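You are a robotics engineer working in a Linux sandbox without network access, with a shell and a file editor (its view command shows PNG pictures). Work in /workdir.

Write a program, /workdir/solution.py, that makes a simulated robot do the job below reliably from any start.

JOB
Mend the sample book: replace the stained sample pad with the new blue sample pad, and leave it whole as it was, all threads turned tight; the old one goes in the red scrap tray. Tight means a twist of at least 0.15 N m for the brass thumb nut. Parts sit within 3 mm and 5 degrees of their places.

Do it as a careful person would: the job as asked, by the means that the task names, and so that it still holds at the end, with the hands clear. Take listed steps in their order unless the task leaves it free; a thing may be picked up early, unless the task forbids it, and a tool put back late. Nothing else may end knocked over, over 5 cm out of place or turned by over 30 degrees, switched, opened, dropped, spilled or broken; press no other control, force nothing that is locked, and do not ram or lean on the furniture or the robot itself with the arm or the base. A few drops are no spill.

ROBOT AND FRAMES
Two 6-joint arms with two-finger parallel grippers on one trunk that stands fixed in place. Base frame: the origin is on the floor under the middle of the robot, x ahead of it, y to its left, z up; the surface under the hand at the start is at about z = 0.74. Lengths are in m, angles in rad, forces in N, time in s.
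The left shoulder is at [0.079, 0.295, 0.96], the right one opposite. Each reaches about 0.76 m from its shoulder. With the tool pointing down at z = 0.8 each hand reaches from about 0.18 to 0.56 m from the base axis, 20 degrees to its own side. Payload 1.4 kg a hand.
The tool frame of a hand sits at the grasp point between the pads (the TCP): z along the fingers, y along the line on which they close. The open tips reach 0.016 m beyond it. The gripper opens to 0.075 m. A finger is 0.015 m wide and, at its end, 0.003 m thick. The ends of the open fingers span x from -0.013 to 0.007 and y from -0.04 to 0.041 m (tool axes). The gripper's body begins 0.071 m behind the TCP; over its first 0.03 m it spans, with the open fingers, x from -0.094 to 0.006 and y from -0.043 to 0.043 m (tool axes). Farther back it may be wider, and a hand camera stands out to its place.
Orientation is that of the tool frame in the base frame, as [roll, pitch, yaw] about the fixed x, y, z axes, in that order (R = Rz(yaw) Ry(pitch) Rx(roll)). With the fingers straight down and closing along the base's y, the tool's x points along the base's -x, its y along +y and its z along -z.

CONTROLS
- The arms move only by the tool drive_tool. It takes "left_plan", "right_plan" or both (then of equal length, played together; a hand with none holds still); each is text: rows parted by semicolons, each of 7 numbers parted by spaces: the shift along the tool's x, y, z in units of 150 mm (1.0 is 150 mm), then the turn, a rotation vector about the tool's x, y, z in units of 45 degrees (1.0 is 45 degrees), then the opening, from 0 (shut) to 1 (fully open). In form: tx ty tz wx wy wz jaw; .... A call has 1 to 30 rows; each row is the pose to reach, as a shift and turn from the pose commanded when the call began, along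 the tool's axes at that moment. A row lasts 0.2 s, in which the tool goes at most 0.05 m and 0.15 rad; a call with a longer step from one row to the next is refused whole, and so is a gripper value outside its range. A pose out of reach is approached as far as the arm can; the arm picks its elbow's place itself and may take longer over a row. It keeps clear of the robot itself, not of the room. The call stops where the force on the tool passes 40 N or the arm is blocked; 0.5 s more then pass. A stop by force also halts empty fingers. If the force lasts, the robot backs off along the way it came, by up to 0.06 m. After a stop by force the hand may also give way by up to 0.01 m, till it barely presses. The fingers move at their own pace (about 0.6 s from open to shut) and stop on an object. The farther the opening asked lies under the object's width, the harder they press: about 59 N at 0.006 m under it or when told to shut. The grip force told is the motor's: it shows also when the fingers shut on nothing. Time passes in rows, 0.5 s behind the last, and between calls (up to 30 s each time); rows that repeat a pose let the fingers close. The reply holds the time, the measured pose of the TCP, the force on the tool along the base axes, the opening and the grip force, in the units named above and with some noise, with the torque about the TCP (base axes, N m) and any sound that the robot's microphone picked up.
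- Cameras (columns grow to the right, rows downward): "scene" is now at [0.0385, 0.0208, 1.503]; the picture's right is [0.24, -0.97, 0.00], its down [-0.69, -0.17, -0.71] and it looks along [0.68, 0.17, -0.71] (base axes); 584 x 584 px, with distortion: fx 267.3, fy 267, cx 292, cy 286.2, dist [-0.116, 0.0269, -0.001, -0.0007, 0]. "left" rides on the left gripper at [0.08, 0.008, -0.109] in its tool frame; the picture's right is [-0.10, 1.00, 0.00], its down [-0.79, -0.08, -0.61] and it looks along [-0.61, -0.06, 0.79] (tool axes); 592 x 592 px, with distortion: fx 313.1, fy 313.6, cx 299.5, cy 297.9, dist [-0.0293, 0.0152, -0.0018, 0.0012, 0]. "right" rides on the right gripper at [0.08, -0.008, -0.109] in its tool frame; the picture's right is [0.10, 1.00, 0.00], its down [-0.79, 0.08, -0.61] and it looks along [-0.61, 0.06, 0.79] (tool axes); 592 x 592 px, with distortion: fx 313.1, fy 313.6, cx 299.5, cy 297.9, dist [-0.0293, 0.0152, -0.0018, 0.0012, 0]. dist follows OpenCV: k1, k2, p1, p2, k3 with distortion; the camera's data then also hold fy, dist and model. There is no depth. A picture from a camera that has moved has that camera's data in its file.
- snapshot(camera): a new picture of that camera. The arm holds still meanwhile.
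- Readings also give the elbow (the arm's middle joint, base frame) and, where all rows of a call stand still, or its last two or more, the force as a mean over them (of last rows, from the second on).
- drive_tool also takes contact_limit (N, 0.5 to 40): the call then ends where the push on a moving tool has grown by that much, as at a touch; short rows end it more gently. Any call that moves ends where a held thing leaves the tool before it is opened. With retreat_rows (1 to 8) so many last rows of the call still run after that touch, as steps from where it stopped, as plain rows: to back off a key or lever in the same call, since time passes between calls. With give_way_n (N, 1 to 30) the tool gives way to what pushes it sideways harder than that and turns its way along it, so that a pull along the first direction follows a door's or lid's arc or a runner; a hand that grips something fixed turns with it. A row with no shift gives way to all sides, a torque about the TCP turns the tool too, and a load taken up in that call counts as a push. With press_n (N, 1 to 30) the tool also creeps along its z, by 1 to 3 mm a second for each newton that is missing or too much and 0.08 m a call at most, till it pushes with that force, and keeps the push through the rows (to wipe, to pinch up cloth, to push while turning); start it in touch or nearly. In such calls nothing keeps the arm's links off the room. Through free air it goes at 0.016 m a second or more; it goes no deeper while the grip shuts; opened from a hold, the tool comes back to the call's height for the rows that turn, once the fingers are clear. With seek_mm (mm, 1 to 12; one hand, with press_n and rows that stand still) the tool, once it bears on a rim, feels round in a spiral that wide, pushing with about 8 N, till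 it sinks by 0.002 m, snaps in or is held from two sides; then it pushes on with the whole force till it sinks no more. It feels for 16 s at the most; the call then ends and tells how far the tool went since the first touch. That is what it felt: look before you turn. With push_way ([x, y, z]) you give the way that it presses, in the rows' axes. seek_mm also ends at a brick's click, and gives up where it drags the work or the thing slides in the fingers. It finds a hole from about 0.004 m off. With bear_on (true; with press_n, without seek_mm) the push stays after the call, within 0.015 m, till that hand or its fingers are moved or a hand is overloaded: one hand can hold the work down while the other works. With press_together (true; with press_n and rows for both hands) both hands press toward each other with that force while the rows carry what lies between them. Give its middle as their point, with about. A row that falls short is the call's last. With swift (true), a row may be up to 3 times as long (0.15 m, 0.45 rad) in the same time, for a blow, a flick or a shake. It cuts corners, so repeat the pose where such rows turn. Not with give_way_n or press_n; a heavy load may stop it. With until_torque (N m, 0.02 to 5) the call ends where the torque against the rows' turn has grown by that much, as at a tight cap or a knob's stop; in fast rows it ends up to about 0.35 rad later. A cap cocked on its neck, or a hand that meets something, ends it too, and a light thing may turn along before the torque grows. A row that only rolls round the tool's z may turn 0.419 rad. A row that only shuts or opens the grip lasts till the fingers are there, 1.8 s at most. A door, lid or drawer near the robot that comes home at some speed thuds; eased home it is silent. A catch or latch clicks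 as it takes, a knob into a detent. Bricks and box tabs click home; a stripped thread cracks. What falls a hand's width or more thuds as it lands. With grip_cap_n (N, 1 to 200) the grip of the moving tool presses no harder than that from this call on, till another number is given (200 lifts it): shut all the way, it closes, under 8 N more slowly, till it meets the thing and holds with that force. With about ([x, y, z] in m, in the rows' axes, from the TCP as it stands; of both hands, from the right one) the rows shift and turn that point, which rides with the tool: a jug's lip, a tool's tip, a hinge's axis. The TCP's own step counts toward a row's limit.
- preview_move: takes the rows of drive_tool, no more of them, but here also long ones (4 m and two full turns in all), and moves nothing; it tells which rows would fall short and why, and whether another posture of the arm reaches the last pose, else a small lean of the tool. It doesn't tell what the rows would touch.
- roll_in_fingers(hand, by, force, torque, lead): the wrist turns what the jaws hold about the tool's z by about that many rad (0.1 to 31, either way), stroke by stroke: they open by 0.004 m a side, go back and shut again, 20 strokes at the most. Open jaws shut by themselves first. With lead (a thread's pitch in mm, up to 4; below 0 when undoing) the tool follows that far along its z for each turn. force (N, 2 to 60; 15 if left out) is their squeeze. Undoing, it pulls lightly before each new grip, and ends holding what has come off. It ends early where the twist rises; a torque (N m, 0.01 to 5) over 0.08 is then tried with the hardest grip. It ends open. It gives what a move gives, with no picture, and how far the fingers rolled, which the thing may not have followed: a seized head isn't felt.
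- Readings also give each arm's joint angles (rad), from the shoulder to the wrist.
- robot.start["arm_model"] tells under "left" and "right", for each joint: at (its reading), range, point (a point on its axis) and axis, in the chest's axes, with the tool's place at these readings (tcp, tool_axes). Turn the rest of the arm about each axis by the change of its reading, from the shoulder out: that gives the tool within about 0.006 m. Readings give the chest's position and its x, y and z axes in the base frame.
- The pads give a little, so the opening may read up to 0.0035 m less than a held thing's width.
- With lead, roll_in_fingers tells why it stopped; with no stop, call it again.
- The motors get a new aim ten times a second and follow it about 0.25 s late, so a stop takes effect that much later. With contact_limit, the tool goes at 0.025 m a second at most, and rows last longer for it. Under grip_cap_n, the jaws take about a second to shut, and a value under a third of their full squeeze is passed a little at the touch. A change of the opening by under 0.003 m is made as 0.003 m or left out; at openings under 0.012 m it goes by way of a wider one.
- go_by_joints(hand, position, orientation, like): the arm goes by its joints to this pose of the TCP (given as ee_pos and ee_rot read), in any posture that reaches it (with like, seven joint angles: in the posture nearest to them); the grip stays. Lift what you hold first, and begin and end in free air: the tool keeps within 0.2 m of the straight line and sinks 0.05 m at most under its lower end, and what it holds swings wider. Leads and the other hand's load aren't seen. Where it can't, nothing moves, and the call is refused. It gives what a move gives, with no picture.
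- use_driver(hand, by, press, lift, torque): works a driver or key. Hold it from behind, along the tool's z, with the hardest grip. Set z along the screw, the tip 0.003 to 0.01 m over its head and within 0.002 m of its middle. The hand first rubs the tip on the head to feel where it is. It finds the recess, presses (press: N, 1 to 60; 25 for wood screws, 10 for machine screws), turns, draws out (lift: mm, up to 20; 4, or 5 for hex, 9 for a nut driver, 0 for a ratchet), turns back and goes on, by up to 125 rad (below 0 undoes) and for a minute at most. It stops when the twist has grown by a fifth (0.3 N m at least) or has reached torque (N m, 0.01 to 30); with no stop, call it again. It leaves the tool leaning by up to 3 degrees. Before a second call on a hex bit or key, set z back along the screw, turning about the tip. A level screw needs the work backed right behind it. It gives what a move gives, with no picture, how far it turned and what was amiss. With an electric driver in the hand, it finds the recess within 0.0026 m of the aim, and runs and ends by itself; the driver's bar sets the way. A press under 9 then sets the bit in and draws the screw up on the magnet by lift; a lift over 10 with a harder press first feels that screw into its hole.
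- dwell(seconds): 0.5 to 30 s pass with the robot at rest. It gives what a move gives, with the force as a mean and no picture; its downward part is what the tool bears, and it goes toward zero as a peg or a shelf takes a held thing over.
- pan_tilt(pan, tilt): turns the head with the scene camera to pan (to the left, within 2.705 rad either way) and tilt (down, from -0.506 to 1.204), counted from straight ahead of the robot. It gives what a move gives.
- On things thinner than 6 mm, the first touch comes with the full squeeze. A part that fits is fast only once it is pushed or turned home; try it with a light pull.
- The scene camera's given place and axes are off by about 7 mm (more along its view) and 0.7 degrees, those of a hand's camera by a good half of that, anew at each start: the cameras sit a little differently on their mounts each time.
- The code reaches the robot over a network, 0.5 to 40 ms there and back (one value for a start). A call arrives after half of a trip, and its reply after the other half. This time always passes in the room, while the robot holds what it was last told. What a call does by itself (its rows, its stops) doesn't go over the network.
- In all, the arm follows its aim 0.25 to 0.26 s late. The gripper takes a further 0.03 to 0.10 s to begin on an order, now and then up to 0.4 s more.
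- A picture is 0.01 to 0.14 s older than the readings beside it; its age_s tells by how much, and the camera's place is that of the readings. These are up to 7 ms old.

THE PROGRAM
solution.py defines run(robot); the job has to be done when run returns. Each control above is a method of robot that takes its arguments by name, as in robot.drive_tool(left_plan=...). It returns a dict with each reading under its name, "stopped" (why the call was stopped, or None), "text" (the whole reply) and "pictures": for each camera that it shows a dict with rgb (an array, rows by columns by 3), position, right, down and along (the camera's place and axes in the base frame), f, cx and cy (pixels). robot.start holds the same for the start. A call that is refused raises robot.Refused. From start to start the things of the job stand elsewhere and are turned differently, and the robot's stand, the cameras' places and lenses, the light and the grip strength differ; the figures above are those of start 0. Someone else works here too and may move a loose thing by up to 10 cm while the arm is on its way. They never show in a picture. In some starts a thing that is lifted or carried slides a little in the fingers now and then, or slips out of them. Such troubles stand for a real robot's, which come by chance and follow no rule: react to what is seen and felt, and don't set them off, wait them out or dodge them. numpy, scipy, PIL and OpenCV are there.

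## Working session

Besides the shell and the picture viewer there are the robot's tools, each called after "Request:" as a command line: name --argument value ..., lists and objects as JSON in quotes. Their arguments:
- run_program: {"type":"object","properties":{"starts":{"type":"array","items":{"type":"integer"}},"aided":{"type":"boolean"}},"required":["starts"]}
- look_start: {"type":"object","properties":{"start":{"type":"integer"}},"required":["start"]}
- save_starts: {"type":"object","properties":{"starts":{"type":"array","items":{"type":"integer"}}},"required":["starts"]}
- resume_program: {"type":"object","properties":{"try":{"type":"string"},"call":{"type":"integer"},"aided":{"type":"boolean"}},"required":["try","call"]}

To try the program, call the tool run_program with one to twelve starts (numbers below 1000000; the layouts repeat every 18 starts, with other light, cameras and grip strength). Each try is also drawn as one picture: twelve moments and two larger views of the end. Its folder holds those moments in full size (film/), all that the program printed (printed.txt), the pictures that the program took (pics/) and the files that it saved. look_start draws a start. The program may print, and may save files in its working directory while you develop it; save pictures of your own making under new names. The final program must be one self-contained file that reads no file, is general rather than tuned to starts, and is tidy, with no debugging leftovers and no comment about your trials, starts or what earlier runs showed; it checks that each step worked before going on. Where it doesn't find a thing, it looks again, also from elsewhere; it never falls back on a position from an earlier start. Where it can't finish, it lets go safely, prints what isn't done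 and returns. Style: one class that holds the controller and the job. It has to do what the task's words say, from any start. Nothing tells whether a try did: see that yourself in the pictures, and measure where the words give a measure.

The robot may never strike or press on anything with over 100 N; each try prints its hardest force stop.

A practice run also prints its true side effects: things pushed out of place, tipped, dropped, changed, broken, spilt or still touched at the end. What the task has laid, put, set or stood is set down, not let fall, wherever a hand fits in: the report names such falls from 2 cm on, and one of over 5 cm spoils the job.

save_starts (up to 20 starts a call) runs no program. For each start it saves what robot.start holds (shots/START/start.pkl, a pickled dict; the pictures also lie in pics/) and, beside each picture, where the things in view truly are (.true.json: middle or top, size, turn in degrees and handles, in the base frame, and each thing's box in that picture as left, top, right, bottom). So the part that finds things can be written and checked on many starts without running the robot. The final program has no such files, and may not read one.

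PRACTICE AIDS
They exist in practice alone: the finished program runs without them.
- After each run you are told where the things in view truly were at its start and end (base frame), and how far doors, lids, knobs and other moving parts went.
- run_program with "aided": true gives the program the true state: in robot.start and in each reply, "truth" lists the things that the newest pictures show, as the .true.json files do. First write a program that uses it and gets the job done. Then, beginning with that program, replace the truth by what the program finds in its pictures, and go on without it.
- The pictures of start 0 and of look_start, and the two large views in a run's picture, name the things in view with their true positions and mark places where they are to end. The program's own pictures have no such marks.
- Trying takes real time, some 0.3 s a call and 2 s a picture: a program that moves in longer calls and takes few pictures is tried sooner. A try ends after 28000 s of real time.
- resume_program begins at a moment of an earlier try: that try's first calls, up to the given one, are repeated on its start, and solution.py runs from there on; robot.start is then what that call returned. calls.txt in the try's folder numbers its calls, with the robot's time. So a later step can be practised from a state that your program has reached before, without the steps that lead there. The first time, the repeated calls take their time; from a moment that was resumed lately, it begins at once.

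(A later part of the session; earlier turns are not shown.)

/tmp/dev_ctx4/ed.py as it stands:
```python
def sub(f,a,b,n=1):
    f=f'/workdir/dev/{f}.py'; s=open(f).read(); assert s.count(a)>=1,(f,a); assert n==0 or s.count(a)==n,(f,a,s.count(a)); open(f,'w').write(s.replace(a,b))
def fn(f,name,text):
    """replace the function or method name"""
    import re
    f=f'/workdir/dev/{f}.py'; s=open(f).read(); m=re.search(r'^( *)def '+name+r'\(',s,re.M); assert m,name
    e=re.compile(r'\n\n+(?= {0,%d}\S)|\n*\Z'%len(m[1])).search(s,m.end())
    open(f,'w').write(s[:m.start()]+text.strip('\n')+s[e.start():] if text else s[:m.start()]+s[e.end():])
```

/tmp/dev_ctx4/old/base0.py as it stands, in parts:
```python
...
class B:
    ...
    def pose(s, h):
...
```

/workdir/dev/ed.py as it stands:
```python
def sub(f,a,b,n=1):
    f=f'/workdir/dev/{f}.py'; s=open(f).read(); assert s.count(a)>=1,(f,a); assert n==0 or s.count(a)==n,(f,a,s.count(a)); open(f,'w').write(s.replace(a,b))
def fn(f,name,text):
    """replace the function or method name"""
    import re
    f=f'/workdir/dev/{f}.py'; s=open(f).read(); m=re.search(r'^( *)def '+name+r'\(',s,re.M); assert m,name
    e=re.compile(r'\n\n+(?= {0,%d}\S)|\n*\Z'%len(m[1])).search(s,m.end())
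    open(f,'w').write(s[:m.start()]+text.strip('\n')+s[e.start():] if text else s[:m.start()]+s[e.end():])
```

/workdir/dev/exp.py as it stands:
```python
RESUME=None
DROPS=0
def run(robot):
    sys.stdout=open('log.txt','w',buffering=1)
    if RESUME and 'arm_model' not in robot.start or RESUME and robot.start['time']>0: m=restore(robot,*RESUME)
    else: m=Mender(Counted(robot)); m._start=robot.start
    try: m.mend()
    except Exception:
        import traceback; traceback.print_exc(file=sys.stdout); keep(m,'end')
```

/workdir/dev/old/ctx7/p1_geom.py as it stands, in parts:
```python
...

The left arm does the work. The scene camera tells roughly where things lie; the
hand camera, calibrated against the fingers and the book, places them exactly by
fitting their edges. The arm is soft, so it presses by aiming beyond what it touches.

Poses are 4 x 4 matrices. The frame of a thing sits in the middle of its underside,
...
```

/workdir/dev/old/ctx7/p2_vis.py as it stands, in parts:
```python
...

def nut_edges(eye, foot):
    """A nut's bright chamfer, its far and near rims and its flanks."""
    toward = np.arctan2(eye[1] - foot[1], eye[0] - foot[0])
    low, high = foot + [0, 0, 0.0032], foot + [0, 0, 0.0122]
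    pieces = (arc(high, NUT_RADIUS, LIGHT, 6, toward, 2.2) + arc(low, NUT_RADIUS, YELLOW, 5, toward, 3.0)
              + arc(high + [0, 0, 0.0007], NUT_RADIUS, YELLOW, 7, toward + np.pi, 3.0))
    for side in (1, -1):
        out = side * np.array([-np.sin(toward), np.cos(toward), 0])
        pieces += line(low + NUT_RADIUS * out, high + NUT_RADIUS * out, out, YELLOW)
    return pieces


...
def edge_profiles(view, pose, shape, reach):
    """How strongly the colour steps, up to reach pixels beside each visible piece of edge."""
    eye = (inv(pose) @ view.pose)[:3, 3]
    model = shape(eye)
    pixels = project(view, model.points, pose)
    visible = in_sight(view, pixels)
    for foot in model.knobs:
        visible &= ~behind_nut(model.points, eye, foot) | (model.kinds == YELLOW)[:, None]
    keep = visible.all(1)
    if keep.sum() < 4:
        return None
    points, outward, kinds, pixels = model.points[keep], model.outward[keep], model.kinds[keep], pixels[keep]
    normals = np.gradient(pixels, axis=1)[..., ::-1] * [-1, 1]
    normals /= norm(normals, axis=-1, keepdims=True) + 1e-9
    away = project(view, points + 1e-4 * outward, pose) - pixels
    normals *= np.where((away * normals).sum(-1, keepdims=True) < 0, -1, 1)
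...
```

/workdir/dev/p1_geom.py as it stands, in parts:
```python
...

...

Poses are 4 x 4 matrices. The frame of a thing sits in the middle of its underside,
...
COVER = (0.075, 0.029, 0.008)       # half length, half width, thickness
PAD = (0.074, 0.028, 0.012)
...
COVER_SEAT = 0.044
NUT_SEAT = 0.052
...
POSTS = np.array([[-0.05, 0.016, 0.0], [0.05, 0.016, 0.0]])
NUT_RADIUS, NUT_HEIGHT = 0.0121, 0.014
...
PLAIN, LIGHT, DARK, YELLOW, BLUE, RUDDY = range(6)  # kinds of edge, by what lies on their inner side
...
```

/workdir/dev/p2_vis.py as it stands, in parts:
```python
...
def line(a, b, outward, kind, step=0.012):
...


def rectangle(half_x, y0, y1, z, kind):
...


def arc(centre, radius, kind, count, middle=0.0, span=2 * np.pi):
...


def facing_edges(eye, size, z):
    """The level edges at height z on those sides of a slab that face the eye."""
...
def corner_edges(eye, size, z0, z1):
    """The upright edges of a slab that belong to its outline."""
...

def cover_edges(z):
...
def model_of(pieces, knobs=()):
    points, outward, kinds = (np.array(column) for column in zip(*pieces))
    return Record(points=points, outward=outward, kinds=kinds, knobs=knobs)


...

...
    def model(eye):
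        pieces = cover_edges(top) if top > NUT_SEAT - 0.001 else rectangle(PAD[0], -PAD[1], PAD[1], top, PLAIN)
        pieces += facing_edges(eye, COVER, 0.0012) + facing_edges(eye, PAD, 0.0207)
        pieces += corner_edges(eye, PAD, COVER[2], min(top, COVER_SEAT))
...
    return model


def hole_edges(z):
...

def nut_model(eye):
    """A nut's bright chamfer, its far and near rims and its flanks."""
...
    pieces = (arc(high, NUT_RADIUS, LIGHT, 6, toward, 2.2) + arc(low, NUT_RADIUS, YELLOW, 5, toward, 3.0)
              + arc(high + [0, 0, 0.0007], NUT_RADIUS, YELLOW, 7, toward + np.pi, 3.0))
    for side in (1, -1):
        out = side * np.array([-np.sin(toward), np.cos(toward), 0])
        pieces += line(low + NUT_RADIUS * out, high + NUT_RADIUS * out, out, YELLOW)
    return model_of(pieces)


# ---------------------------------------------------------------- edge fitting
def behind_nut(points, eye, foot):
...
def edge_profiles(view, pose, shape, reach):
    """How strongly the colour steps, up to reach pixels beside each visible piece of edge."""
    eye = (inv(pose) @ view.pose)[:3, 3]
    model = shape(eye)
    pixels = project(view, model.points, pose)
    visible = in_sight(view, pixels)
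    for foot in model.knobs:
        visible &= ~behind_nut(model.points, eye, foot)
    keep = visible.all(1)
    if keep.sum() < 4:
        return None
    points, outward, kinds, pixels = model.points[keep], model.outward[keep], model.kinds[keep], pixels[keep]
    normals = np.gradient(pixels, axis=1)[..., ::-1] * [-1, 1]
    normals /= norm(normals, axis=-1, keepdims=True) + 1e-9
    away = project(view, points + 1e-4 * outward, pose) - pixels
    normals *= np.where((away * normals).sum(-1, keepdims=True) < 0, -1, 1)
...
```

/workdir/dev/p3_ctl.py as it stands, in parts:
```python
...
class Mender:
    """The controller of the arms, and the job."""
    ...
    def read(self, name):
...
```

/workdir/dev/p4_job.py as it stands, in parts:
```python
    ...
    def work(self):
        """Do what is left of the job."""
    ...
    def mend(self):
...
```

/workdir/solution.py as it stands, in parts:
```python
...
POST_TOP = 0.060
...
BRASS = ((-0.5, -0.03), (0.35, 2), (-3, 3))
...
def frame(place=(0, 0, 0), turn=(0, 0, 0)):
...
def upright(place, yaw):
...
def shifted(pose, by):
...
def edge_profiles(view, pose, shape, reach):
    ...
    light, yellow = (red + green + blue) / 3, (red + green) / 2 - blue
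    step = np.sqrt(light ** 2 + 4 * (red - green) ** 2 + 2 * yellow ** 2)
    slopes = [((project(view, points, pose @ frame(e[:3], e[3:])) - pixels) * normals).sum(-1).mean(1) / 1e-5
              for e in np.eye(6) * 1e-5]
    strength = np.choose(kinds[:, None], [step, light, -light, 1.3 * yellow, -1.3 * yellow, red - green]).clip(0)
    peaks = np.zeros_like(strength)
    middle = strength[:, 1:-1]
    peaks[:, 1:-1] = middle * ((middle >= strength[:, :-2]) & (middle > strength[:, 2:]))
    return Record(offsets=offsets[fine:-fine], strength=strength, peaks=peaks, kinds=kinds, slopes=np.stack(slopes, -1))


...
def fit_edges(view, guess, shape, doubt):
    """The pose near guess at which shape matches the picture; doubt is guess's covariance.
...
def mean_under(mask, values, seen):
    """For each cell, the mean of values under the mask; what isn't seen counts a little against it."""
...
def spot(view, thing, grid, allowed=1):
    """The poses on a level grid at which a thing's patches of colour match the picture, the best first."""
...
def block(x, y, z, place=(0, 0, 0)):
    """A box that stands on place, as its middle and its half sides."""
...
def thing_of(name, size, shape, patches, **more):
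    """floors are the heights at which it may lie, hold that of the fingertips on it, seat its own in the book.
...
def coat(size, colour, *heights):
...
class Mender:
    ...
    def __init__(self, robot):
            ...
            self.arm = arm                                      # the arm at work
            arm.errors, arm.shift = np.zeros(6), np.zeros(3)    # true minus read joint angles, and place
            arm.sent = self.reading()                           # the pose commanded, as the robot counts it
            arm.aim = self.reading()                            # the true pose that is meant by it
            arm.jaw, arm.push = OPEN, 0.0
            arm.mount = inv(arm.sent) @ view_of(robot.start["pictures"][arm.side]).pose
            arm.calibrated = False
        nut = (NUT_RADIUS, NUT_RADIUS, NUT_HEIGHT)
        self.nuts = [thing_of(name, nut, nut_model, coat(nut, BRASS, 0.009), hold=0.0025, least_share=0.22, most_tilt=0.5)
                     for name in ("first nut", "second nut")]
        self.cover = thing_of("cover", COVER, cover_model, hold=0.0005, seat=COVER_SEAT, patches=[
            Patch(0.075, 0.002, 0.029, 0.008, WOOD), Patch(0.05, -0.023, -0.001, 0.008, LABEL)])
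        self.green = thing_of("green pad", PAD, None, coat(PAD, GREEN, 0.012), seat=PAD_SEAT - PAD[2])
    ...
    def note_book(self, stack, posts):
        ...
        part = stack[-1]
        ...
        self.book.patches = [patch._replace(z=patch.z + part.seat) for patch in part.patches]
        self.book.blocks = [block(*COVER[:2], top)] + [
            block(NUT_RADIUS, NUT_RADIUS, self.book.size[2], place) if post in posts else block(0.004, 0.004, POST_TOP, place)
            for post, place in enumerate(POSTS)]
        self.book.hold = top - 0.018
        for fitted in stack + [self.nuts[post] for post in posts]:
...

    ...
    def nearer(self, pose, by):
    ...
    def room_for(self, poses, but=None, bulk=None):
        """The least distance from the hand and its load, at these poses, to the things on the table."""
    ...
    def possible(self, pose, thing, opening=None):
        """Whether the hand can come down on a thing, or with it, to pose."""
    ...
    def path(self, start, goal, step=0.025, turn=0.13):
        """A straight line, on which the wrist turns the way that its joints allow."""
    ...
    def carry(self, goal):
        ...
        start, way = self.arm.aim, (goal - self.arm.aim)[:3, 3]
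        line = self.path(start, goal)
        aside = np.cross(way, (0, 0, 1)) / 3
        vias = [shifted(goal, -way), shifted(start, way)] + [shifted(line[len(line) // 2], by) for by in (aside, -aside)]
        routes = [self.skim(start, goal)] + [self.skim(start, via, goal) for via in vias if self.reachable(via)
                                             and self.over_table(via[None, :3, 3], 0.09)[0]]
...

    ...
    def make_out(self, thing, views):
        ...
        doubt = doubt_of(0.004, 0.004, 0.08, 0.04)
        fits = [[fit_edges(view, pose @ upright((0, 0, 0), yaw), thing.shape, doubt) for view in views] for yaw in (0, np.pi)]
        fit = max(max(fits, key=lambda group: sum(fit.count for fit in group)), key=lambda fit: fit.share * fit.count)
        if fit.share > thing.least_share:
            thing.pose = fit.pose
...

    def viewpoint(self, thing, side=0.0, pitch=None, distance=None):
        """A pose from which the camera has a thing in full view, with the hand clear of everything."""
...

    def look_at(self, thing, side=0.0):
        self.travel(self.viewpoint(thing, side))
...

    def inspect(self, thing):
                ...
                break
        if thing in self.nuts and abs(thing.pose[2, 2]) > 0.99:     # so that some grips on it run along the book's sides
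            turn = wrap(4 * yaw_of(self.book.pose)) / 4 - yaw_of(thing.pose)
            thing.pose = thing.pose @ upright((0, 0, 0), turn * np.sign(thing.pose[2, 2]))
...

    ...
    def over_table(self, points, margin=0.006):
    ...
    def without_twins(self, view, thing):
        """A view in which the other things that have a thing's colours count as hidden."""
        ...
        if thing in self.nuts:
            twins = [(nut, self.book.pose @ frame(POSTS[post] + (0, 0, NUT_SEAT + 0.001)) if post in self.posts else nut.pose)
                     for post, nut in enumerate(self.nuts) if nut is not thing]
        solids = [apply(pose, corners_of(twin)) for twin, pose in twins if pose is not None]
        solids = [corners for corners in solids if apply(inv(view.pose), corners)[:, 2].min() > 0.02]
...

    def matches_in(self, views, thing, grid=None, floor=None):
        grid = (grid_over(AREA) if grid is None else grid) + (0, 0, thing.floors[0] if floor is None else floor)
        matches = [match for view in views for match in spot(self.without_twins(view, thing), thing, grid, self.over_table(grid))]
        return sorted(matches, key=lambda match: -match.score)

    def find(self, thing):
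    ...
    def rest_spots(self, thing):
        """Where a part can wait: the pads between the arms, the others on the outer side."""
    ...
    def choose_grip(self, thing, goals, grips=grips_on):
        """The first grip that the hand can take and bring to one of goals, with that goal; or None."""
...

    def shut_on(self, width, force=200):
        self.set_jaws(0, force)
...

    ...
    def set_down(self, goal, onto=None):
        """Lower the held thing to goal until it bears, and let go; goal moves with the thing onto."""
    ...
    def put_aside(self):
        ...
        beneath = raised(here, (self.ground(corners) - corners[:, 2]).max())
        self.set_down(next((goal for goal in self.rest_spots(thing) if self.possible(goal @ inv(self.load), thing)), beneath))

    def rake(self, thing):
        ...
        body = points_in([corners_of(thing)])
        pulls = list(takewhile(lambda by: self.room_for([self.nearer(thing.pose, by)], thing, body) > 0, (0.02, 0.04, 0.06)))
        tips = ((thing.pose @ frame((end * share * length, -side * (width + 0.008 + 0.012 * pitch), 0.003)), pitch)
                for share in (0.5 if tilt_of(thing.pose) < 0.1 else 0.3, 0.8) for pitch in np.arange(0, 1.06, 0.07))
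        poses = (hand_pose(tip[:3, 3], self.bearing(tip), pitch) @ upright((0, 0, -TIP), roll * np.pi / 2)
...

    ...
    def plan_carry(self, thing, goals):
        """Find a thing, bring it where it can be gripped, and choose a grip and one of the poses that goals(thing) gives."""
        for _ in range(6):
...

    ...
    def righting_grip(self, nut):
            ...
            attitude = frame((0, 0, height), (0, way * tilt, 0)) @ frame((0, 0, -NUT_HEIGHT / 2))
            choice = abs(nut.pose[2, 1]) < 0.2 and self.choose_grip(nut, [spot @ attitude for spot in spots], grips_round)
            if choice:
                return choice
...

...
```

```bash
cd /workdir; cat dev/p2b_find.py
```

```text
# ---------------------------------------------------------------- finding things by their colours

def grid_over(area):
    x, y = np.meshgrid(*(np.arange(low, high, CELL) for low, high in area), indexing="ij")
    return np.stack([x, y, np.full_like(x, TABLE)], -1)


def cells_of(points):
    """Where points lie on a map of AREA, as column and row."""
    return (points[..., 1::-1] - (AREA[1][0], AREA[0][0])) / CELL


def tints(rgb, seen):
    """Pinkness, warmth and lightness, counted from those of the table."""
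    colours = np.log(rgb + 6) @ np.array([[0.8, 0.58, 0], [-1.38, 0.22, 1], [0.58, -0.8, 0]], np.float32)
    table = np.array([-0.16, 0, 0])
    for width in (0.1, 0.07, 0.05, 0.04):
        near = colours[seen & (np.abs(colours[..., 0] - table[0]) < width)]
        table = np.median(near, 0) if len(near) else table
    return colours - table


def top_view(view, grid):
    """The picture laid on a level grid: its colours, and where they were seen."""
    pixels = project(view, grid)
    seen = in_sight(view, pixels) & (apply(inv(view.pose), grid)[..., 2] > 0.05)
    blurred = cv2.GaussianBlur(view.rgb, (0, 0), 0.3 * CELL * view.focus[0] / (view.pose[2, 3] - TABLE + 0.05))
    return tints(sample(blurred, pixels), seen), seen


def likeness(colours, colour):
    """From 0 to 1, how well colours lie within the ranges of colour."""
    low, high = np.array(colour).T
    beyond = np.maximum(low - colours, colours - high).clip(0) / (0.03, 0.06, 0.12)
    return np.exp(-0.5 * (beyond ** 2).sum(-1)).astype(np.float32)


def mean_under(mask, values, seen):
    """For each cell, the mean of values under the mask; what isn't seen counts a little against it."""
    total, count = (cv2.filter2D(image.astype(np.float32), -1, mask, borderType=cv2.BORDER_CONSTANT)
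                    for image in (values * seen, seen))
    return total / (0.7 * count + 0.3 * mask.sum())


def spot(view, thing, grid, allowed=1):
    """The poses on a level grid at which a thing's patches of colour match the picture, the best first."""
    levels = [top_view(view, grid + (0, 0, patch.z)) for patch in thing.patches]
    likes = [likeness(colours, patch.colour) for (colours, _), patch in zip(levels, thing.patches)]
    length, width, _ = thing.size
    steps = int((np.hypot(length, width) + 0.02) / CELL)
    x, y = np.mgrid[-steps:steps + 1, -steps:steps + 1] * CELL
    yaws, scores = np.arange(0, 2 * np.pi, np.pi / 22.5) if length > width else np.zeros(1), []
    for yaw in yaws:
        along, across = np.abs(x * np.cos(yaw) + y * np.sin(yaw)), y * np.cos(yaw) - x * np.sin(yaw)
        depth = np.minimum(length - along, width - np.abs(across)) / CELL
        score = 1 - 0.7 * mean_under((depth + 3.5).clip(0, 1) - (depth + 0.5).clip(0, 1), np.max(likes, 0), levels[0][1])
        for patch, like, level in zip(thing.patches, likes, levels):
            depth = np.min([patch.half - along, across - patch.y0, patch.y1 - across], 0) / CELL
            score = score * mean_under((depth + 0.5).clip(0, 1), like, level[1])
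        scores.append(score * allowed)
    best, turned, matches = np.max(scores, 0), np.argmax(scores, 0), []
    while len(matches) < 3 and best.max() > 0.25:
        cell = np.unravel_index(best.argmax(), best.shape)
        matches.append(Record(score=best[cell], pose=upright(grid[cell], yaws[turned[cell]])))
        best[norm(grid - grid[cell], axis=-1) < length + width] = 0
    return matches


def right_way_round(view, pose, top):
    """Of a slab's two poses, the one that has its patterned side toward -y."""
    x, y = np.meshgrid(np.arange(-0.034, 0.034, 0.0007), np.arange(0.013, 0.0255, 0.0007))
    roughness = []
    for side in (-1, 1):
        pixels = project(view, np.stack([x, side * y, np.full_like(x, top)], -1), pose)
        light = np.log(sample(view.rgb, pixels).mean(-1) + 6)
        grain = np.abs(cv2.blur(light, (2, 2)) - cv2.blur(light, (8, 8)))[in_sight(view, pixels)]
        roughness.append(np.median(grain) if grain.size else np.nan)
    return pose @ upright((0, 0, 0), np.pi) if roughness[1] > roughness[0] else pose


def wires_of(size):
    """The edges of a slab's or a nut's convex hull, as pairs of points counted from its middle."""
    x, y, z = size
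    ring, profile = np.array([[x, y], [-x, y], [-x, -y], [x, -y]]), ((1, 0), (1, z))
    if x == y:
        ring, profile = np.array([[np.cos(angle), np.sin(angle)] for angle in np.arange(12) * FLAT]), NUT_PROFILE
    rings = np.array([[(*scale * point, height - z / 2) for point in ring] for scale, height in profile])
    return np.vstack([np.stack([rings, np.roll(rings, 1, 1)], 2), np.stack([rings[1:], rings[:-1]], 2)]).reshape(-1, 2, 3)


def silhouette(view, thing):
    """1 where the picture has the colours of a thing or is enclosed by them, 0 where nothing is seen, else -1."""
    seen = np.pad(view.hidden[3:-3, 3:-3] == 0, 3) & (view.rgb.min(-1) < 235)
    colours = tints(cv2.GaussianBlur(view.rgb, (0, 0), 1), seen)
    like = np.max([likeness(colours, patch.colour) for patch in thing.patches], 0) * seen > 0.6
    outlines = cv2.findContours(like.astype(np.uint8), cv2.RETR_EXTERNAL, cv2.CHAIN_APPROX_SIMPLE)[0]
    return cv2.drawContours(-seen.astype(np.float32), outlines, -1, 1, cv2.FILLED)


def sum_inside(sums, wires):
    """The sum and the number of the pixels that convex wire models cover, from running sums along the rows."""
    (x0, x1), (y0, y1) = wires.astype(np.float32).T
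    top, height = y0.min(0), np.ptp(y0, axis=0)
    rows = top + height * np.linspace(0.025, 0.975, 20, dtype=np.float32)[:, None]
    shares = (rows[:, None] - y0) / (y1 - y0 + 1e-7)
    columns, crossed = x0 + shares * (x1 - x0), (shares >= 0) & (shares <= 1)
    left, right = np.where(crossed, columns, 1e4).min(1), np.where(crossed, columns, -1e4).max(1)
    inside = sample(sums, np.stack([right - 0.5, rows], -1)) - sample(sums, np.stack([left - 0.5, rows], -1))
    return np.array([inside.mean(0), (right - left).mean(0)]) * height


def fit_solid(views, thing, allowed):
    """The pose, any way up and at an allowed place, that best fills a thing's silhouettes, and how well (up to 1)."""
    masks, wires = [silhouette(view, thing) for view in views], wires_of(thing.size)
    sums = [mask.cumsum(1) for mask in masks]

    def covered(turns, middles):
        ends = wires @ turns.transpose(0, 2, 1)[:, None] + middles[:, None, None]
        gains, areas = np.stack([sum_inside(table, project(view, ends)).clip(0) for view, table in zip(views, sums)], 1)
        gain, area = np.minimum(gains, 3 * np.median(gains, 0)).sum(0), areas.sum(0) + 1    # one view alone proves nothing
        return gain * allowed(middles) - 50 * area * (TABLE - 0.002 - ends[..., 2].min((1, 2))).clip(0), area

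    grid = grid_over(thing.pose[:2, 3, None] + (-0.18, 0.18))[::2, ::2]
    places = np.vstack([grid[allowed(grid)] + (0, 0, z) for z in np.arange(0.007, 0.09, 0.008)] + [thing.pose[:3, 3]])
    odds = np.exp(4 * sum(sample(cv2.blur(mask, (9, 9)), project(view, places[:, None]))[:, 0].clip(0)
                          for view, mask in zip(views, masks)), dtype=float)
    chance, count = np.random.default_rng(0), 128
    middles = places[chance.choice(len(places), count, p=odds / odds.sum())]
    turns = Rotation.from_euler("xyz", chance.uniform(-1, 1, (count, 3)) * (np.pi, 0.3, np.pi)).as_matrix()
    gains = covered(turns, middles)[0]
    for beat, scale in enumerate(np.geomspace(0.01, 0.0002, 210)):
        sway, step = chance.normal(0, scale, (2, count, 3))
        tried = (turns @ Rotation.from_rotvec(sway / np.take(thing.size, (1, 0, 0))).as_matrix(), middles + step / 2)
        gain = covered(*tried)[0]
        better = gain > gains
        turns[better], middles[better], gains[better] = tried[0][better], tried[1][better], gain[better]
        if beat > 100 and beat % 15 == 14:
            fittest = np.tile(np.argsort(-gains)[:count // 2], 2)
            turns, middles, gains = turns[fittest], middles[fittest], gains[fittest]
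    pose = frame(middles[0], Rotation.from_matrix(turns[0]).as_rotvec()) @ frame((0, 0, -thing.size[2] / 2))
    return pose, gains[0] / covered(turns[:1], middles[:1])[1][0]


def hole_in_top(view, pose):
    """How surely a picture shows a dark middle in the top face of a nut at pose; below 0 if it shows none."""
    x, y = np.mgrid[-8:8.1:0.5, -8:8.1:0.5] / 1000
    light = sample(view.rgb, project(view, np.stack([x, y, np.full_like(x, NUT_HEIGHT)], -1), pose)).mean(-1)
    closed = cv2.morphologyEx(light, cv2.MORPH_CLOSE, cv2.getStructuringElement(cv2.MORPH_ELLIPSE, (15, 15)))
    darkness = cv2.blur(1 - light / (closed + 1), (5, 5))[np.hypot(x, y) < 0.004].max()
    eye = (inv(pose) @ view.pose)[:3, 3]
    return (darkness - 0.4) * max(0, eye[2] / norm(eye)) ** 4


def resting_nut(pose, views):
    """A nut's pose with its y axis level and its hole toward -z; if it is anywhere near flat, then quite flat."""
    middle, (x, y, z) = apply(pose, (0, 0, NUT_HEIGHT / 2)), pose[:3, 2]
    tilt = np.arccos(z) if abs(z) < 0.78 else 0
    poses = [upright(middle, np.arctan2(y, x)) @ frame(turn=(0, tilt + flip, 0)) @ frame((0, 0, -NUT_HEIGHT / 2))
             for flip in (0, np.pi)]
    return min(poses, key=lambda pose: sum(hole_in_top(view, pose) for view in views))


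# ---------------------------------------------------------------- things

def block(x, y, z, place=(0, 0, 0)):
    """A box that stands on place, as its middle and its half sides."""
    return np.add(place, (0, 0, z / 2)), np.array([x, y, z / 2])


def thing_of(name, size, shape, patches, **more):
    """floors are the heights at which it may lie, hold that of the fingertips on it, seat its own in the book.

    Its blocks are what the hand keeps clear of. A thing is astray when it may have fallen,
    and so may lie anywhere and any way up.
    """
    usual = dict(pose=None, astray=False, floors=(0.0,), hold=0.001, seat=PAD_SEAT, least_share=0.4, most_tilt=1.2,
                 blocks=[block(*size)])
    return Record(name=name, size=size, shape=shape, patches=patches, **{**usual, **more})


def tray_walls():
    (x, y, z), half = TRAY, TRAY_WALL / 2
    return [wall for side in (1, -1) for wall in (block(half, y, z, (side * (x - half), 0, 0)),
                                                  block(x, half, z, (0, side * (y - half), 0)))]


def coat(size, colour, *heights):
    return [Patch(size[0], -size[1], size[1], z, colour) for z in heights]


def corners_of(thing):
    x, y, z = thing.size
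    return box_corners((-x, -y, 0), (x, y, z))


def lies_low(thing):
    """Whether a thing lies flat on the table itself."""
    return thing.pose is not None and apply(thing.pose, corners_of(thing))[:, 2].max() < TABLE + thing.size[2] + 0.007


def points_in(solids):
    """Points that fill convex solids."""
    shares = np.linspace(0, 1, 13)[:, None]
    return np.vstack([a + shares * (b - a) for corners in solids for a, b in combinations(corners, 2)])


@cache
def hand_bulk(opening):
    return points_in(gripper_solids(opening) + [box_corners(*CAMERA_BOX)])


def gap_to(thing, points):
    """How far points lie outside a thing."""
    points = apply(inv(thing.pose), points)
    return np.min([(np.abs(points - middle) - half).max(-1) for middle, half in thing.blocks], 0)


def top_under(thing, points):
    """For each point, the height of a thing if that is under it or close by, else the table's."""
    base = inv(levelled(thing.pose, 0))
    points, tops = apply(base, points), []
    for middle, half in thing.blocks:
        corners = apply(base @ thing.pose, box_corners(middle - half, middle + half))
        over = ((points > corners.min(0) - 0.012) & (points < corners.max(0) + 0.012))[:, :2].all(1)
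        tops.append(np.where(over, corners[:, 2].max(), TABLE))
    return np.max(tops, 0)


def grips_on(thing):
    """Poses of the hand on a thing: upright on its middle first, then leaning and toward an end."""
    length, width, _ = thing.size
    offsets, headings = ((0, 0.02, 0.04, 0.057), (0, 4)) if length > width else ((0,), (0, -1, 1, -2, 2, -3, 3, 4))
    for pitch, offset in sorted(product((0, 0.2, 0.38, 0.55, 0.7), offsets), key=lambda pair: pair[0] + 11 * pair[1]):
        height = thing.hold + TIP * np.cos(pitch) + 0.006 * np.sin(pitch)
        for heading in headings:
            yield upright((0, 0, 0), heading * np.pi / 4) @ hand_pose((-offset, 0, height), 0, pitch)


def grips_round(nut, pitches=np.pi / 24 * np.arange(-24, 24)):
    """Poses of the hand on the middle of a nut, from all round its y axis."""
    return [hand_pose((0, 0, nut.size[2] / 2), 0, pitch) @ frame((-0.001, 0, 0.004 - TIP)) for pitch in pitches]
```

```bash
cd /workdir; mkdir -p dev/old/ctx7; cp dev/p*.py dev/dbg.py dev/exp.py dev/old/ctx7/
cat > /tmp/e1.py <<'EOF'
from ed import *
sub('p1_geom', '''The left arm does the work. The scene camera tells roughly where things lie; the
hand camera, calibrated against the fingers and the book, places them exactly by
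fitting their edges. The arm is soft, so it presses by aiming beyond what it touches.
''', '''The left arm slides the book within easy reach, takes it apart, puts it together and
slides it back; the arm that is nearer to the tray takes the stained pad there. The hand
cameras find things by their colours and, once calibrated against the fingers and a thing
on the table, place them exactly by fitting their edges. The arms are soft, so they press
by aiming beyond what they touch, and feel a twist by how far the wrist trails its aim.
''')
fn('p2_vis', 'book_model', '''
def book_model(top, nuts):
    """The book stacked up to the height top; nuts on the posts that are named hide some of it."""
    def model(eye):
        pieces = cover_edges(top) if top > NUT_SEAT - 0.001 else rectangle(PAD[0], -PAD[1], PAD[1], top, PLAIN)
        pieces += facing_edges(eye, COVER, 0.0012) + facing_edges(eye, PAD, 0.0207)
        pieces += corner_edges(eye, PAD, COVER[2], min(top, COVER_SEAT))
        return model_of(pieces, [POSTS[post] + [0, 0, top] for post in nuts])
    return model
''')
sub('p2_vis', "visible &= ~behind_nut(model.points, eye, foot) | (model.kinds == YELLOW)[:, None]", "visible &= ~behind_nut(model.points, eye, foot)")
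fn('p2_vis', 'nut_edges', '')
fn('p2_vis', 'nut_model', '''
def nut_model(eye):
    """A nut's bright chamfer, its far and near rims and its flanks."""
    toward = np.arctan2(eye[1], eye[0])
    low, high = np.array([0, 0, 0.0032]), np.array([0, 0, 0.0122])
    pieces = (arc(high, NUT_RADIUS, LIGHT, 6, toward, 2.2) + arc(low, NUT_RADIUS, YELLOW, 5, toward, 3.0)
              + arc(high + [0, 0, 0.0007], NUT_RADIUS, YELLOW, 7, toward + np.pi, 3.0))
    for side in (1, -1):
        out = side * np.array([-np.sin(toward), np.cos(toward), 0])
        pieces += line(low + NUT_RADIUS * out, high + NUT_RADIUS * out, out, YELLOW)
    return model_of(pieces)
''')
EOF
cd dev; PYTHONPATH=. python3 /tmp/e1.py; cd ..
cat > dev/final.sh <<'EOF'
cd /workdir
cat dev/p1_geom.py dev/p2_vis.py dev/p2b_find.py dev/p3_ctl.py dev/p4_job.py | grep -v '#DBG$' > solution.py
python3 - <<'PY'
s=open('/workdir/solution.py').read()
a="kinds=kinds,\n                  slopes=np.stack(slopes, -1), pixels=pixels)"
assert a in s
s=s.replace(a,"kinds=kinds, slopes=np.stack(slopes, -1))")
s=s.rstrip('\n')+'\n\n\ndef run(robot):\n    Mender(robot).mend()\n'
open('/workdir/solution.py','w').write(s)
import ast; ast.parse(s)
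PY
EOF
sh dev/final.sh; wc solution.py
cat > dev/lint.py <<'EOF'
import ast,re,sys,builtins
s=open('/workdir/solution.py').read(); t=ast.parse(s)
names=[n.id for n in ast.walk(t) if isinstance(n,ast.Name) and isinstance(n.ctx,ast.Load)]
attrs=[n.attr for n in ast.walk(t) if isinstance(n,ast.Attribute) and isinstance(n.ctx,ast.Load)]
top=set()
for n in t.body:
    if isinstance(n,(ast.Import,ast.ImportFrom)): top|={(a.asname or a.name) for a in n.names}
    elif isinstance(n,(ast.FunctionDef,ast.ClassDef)): top.add(n.name)
    elif isinstance(n,ast.Assign): top|={x.id for tg in n.targets for x in ast.walk(tg) if isinstance(x,ast.Name)}
print('unused top', [x for x in top if x not in names])
for c in t.body:
    if isinstance(c,ast.ClassDef):
        print('unused methods',[f.name for f in c.body if isinstance(f,ast.FunctionDef) and f.name not in attrs])
print('attrs stored never read',{n.attr for n in ast.walk(t) if isinstance(n,ast.Attribute) and isinstance(n.ctx,ast.Store)}-set(attrs))
print('record kw never read',{k.arg for n in ast.walk(t) if isinstance(n,ast.Call) and getattr(n.func,'id','') in('Record','dict') for k in n.keywords if k.arg}-set(attrs))
calls={}
for n in ast.walk(t):
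    if isinstance(n,ast.Call): calls.setdefault(getattr(n.func,'id',getattr(n.func,'attr','')),[]).append(n)
for f in ast.walk(t):
    if isinstance(f,ast.FunctionDef):
        ld={n.id for n in ast.walk(f) if isinstance(n,ast.Name) and isinstance(n.ctx,ast.Load)}
        st={n.id for n in ast.walk(f) if isinstance(n,ast.Name) and isinstance(n.ctx,ast.Store)}|{a.arg for a in f.args.args}
        u=st-ld-{'_','self'}
        if u: print(f.name,'unused',u)
        args=[a.arg for a in f.args.args if a.arg!='self']
        for i,a in list(enumerate(args))[len(args)-len(f.args.defaults):]:
            cs=calls.get(f.name,[])
            given=[len(c.args)>i or any(k.arg==a for k in c.keywords) or any(isinstance(x,ast.Starred) for x in c.args) for c in cs]
            if not any(given): print(f.name,'default never overridden',a)
            elif all(given): print(f.name,'default never used',a)
L=s.split('\n')
print('long lines',[(i+1,len(l)) for i,l in enumerate(L) if len(l)>120])
print([ (i+1,l) for i,l in enumerate(L) if 'print(' in l])
for i,l in enumerate(L):
    if re.match(r'(def|class|@|# ---)',l) and not (L[i-1].startswith('@') or L[i-2].startswith('# ---')) and (L[i-1] or L[i-2] or not L[i-3]): print('blank lines',i+1,l)
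EOF
python3 dev/lint.py
```

```text
 1826 11150 92150 solution.py
unused top ['run']
unused methods []
unused methods ['__init__']
attrs stored never read set()
record kw never read set()
pale_pad_model unused {'eye'}
cover_model unused {'eye'}
spot default never used allowed
block default never used place
grips_round default never used pitches
viewpoint default never used side
look_at default never used side
shut_on default never used force
long lines [(517, 121), (549, 122), (581, 123), (725, 122), (752, 126), (934, 121), (1046, 126), (1084, 121), (1115, 126), (1123, 130), (1299, 126), (1306, 125), (1370, 125), (1804, 122)]
[(1816, '                    print("The sample book is mended.")'), (1819, '                print(f"Setback: {trouble}.")'), (1822, '        print("Not done:", "; ".join(step for step, done in steps.items() if not done) or "the book isn\'t put back")')]
```

```bash
cd /workdir; cat > /tmp/e1.py <<'EOF'
from ed import *
sub('p2b_find','def spot(view, thing, grid, allowed=1):','def spot(view, thing, grid, allowed):')
sub('p3_ctl','def viewpoint(self, thing, side=0.0, pitch','def viewpoint(self, thing, side, pitch')
sub('p3_ctl','def look_at(self, thing, side=0.0):','def look_at(self, thing, side):')
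sub('p3_ctl','def shut_on(self, width, force=200):','def shut_on(self, width, force):')
sub('p2b_find','''        score = 1 - 0.7 * mean_under((depth + 3.5).clip(0, 1) - (depth + 0.5).clip(0, 1), np.max(likes, 0), levels[0][1])
''','''        border = (depth + 3.5).clip(0, 1) - (depth + 0.5).clip(0, 1)
        score = 1 - 0.7 * mean_under(border, np.max(likes, 0), levels[0][1])
''')
sub('p2b_find','''    return np.vstack([np.stack([rings, np.roll(rings, 1, 1)], 2), np.stack([rings[1:], rings[:-1]], 2)]).reshape(-1, 2, 3)
''','''    around, between = np.stack([rings, np.roll(rings, 1, 1)], 2), np.stack([rings[1:], rings[:-1]], 2)
    return np.vstack([around, between]).reshape(-1, 2, 3)
''')
sub('p2b_find','''        gain, area = np.minimum(gains, 3 * np.median(gains, 0)).sum(0), areas.sum(0) + 1    # one view alone proves nothing
''','''        gain = np.minimum(gains, 3 * np.median(gains, 0)).sum(0)        # one view alone proves nothing
        area = areas.sum(0) + 1
''')
sub('p3_ctl','''        self.nuts = [thing_of(name, nut, nut_model, coat(nut, BRASS, 0.009), hold=0.0025, least_share=0.22, most_tilt=0.5)
                     for name in ("first nut", "second nut")]
''','''        self.nuts = [thing_of(name, nut, nut_model, coat(nut, BRASS, 0.009), hold=0.0025, least_share=0.22,
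                              most_tilt=0.5) for name in ("first nut", "second nut")]
''')
sub('p3_ctl','''        self.book.blocks = [block(*COVER[:2], top)] + [
            block(NUT_RADIUS, NUT_RADIUS, self.book.size[2], place) if post in posts else block(0.004, 0.004, POST_TOP, place)
            for post, place in enumerate(POSTS)]
''','''        capped, bare = (NUT_RADIUS, NUT_RADIUS, self.book.size[2]), (0.004, 0.004, POST_TOP)
        self.book.blocks = [block(*COVER[:2], top)] + [
            block(*(capped if post in posts else bare), place) for post, place in enumerate(POSTS)]
''')
sub('p3_ctl','''        line = self.path(start, goal)
        aside = np.cross(way, (0, 0, 1)) / 3
        vias = [shifted(goal, -way), shifted(start, way)] + [shifted(line[len(line) // 2], by) for by in (aside, -aside)]
''','''        line = self.path(start, goal)
        halfway, aside = line[len(line) // 2], np.cross(way, (0, 0, 1)) / 3
        vias = [shifted(goal, -way), shifted(start, way), shifted(halfway, aside), shifted(halfway, -aside)]
''')
sub('p3_ctl','''        fits = [[fit_edges(view, pose @ upright((0, 0, 0), yaw), thing.shape, doubt) for view in views] for yaw in (0, np.pi)]
''','''        fits = [[fit_edges(view, pose @ upright((0, 0, 0), yaw), thing.shape, doubt) for view in views]
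                for yaw in (0, np.pi)]
''')
sub('p3_ctl','''        if thing in self.nuts and abs(thing.pose[2, 2]) > 0.99:     # so that some grips on it run along the book's sides
''','''        if thing in self.nuts and abs(thing.pose[2, 2]) > 0.99:     # so that some grips run along the book's sides
''')
sub('p3_ctl','''            twins = [(nut, self.book.pose @ frame(POSTS[post] + (0, 0, NUT_SEAT + 0.001)) if post in self.posts else nut.pose)
                     for post, nut in enumerate(self.nuts) if nut is not thing]
''','''            seats = [self.book.pose @ frame(place + (0, 0, NUT_SEAT + 0.001)) for place in POSTS]
            twins = [(nut, seats[post] if post in self.posts else nut.pose)
                     for post, nut in enumerate(self.nuts) if nut is not thing]
''')
sub('p3_ctl','''        matches = [match for view in views for match in spot(self.without_twins(view, thing), thing, grid, self.over_table(grid))]
''','''        matches = [match for view in views
                   for match in spot(self.without_twins(view, thing), thing, grid, self.over_table(grid))]
''')
sub('p3_ctl','''        self.set_down(next((goal for goal in self.rest_spots(thing) if self.possible(goal @ inv(self.load), thing)), beneath))
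''','''        spots = (goal for goal in self.rest_spots(thing) if self.possible(goal @ inv(self.load), thing))
        self.set_down(next(spots, beneath))
''')
sub('p3_ctl','''        pulls = list(takewhile(lambda by: self.room_for([self.nearer(thing.pose, by)], thing, body) > 0, (0.02, 0.04, 0.06)))
''','''        pulls = list(takewhile(lambda by: self.room_for([self.nearer(thing.pose, by)], thing, body) > 0,
                               (0.02, 0.04, 0.06)))
''')
sub('p3_ctl','''"""Find a thing, bring it where it can be gripped, and choose a grip and one of the poses that goals(thing) gives."""''',
 '''"""Find a thing, bring it where it can be gripped, and choose a grip and one of the poses in goals(thing)."""''')
sub('p4_job','''            choice = abs(nut.pose[2, 1]) < 0.2 and self.choose_grip(nut, [spot @ attitude for spot in spots], grips_round)
''','''            goals = [spot @ attitude for spot in spots]
            choice = abs(nut.pose[2, 1]) < 0.2 and self.choose_grip(nut, goals, grips_round)
''')
EOF
cd dev; PYTHONPATH=. python3 /tmp/e1.py; cd ..; sh dev/final.sh; python3 dev/lint.py; cp solution.py dev/old/final_v1.py; md5sum solution.py
```

```text
unused top ['run']
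unused methods []
unused methods ['__init__']
attrs stored never read set()
record kw never read set()
pale_pad_model unused {'eye'}
cover_model unused {'eye'}
block default never used place
grips_round default never used pitches
long lines []
[(1825, '                    print("The sample book is mended.")'), (1828, '                print(f"Setback: {trouble}.")'), (1831, '        print("Not done:", "; ".join(step for step, done in steps.items() if not done) or "the book isn\'t put back")')]
ffc52a583e305811284e911859cba23f  solution.py
```

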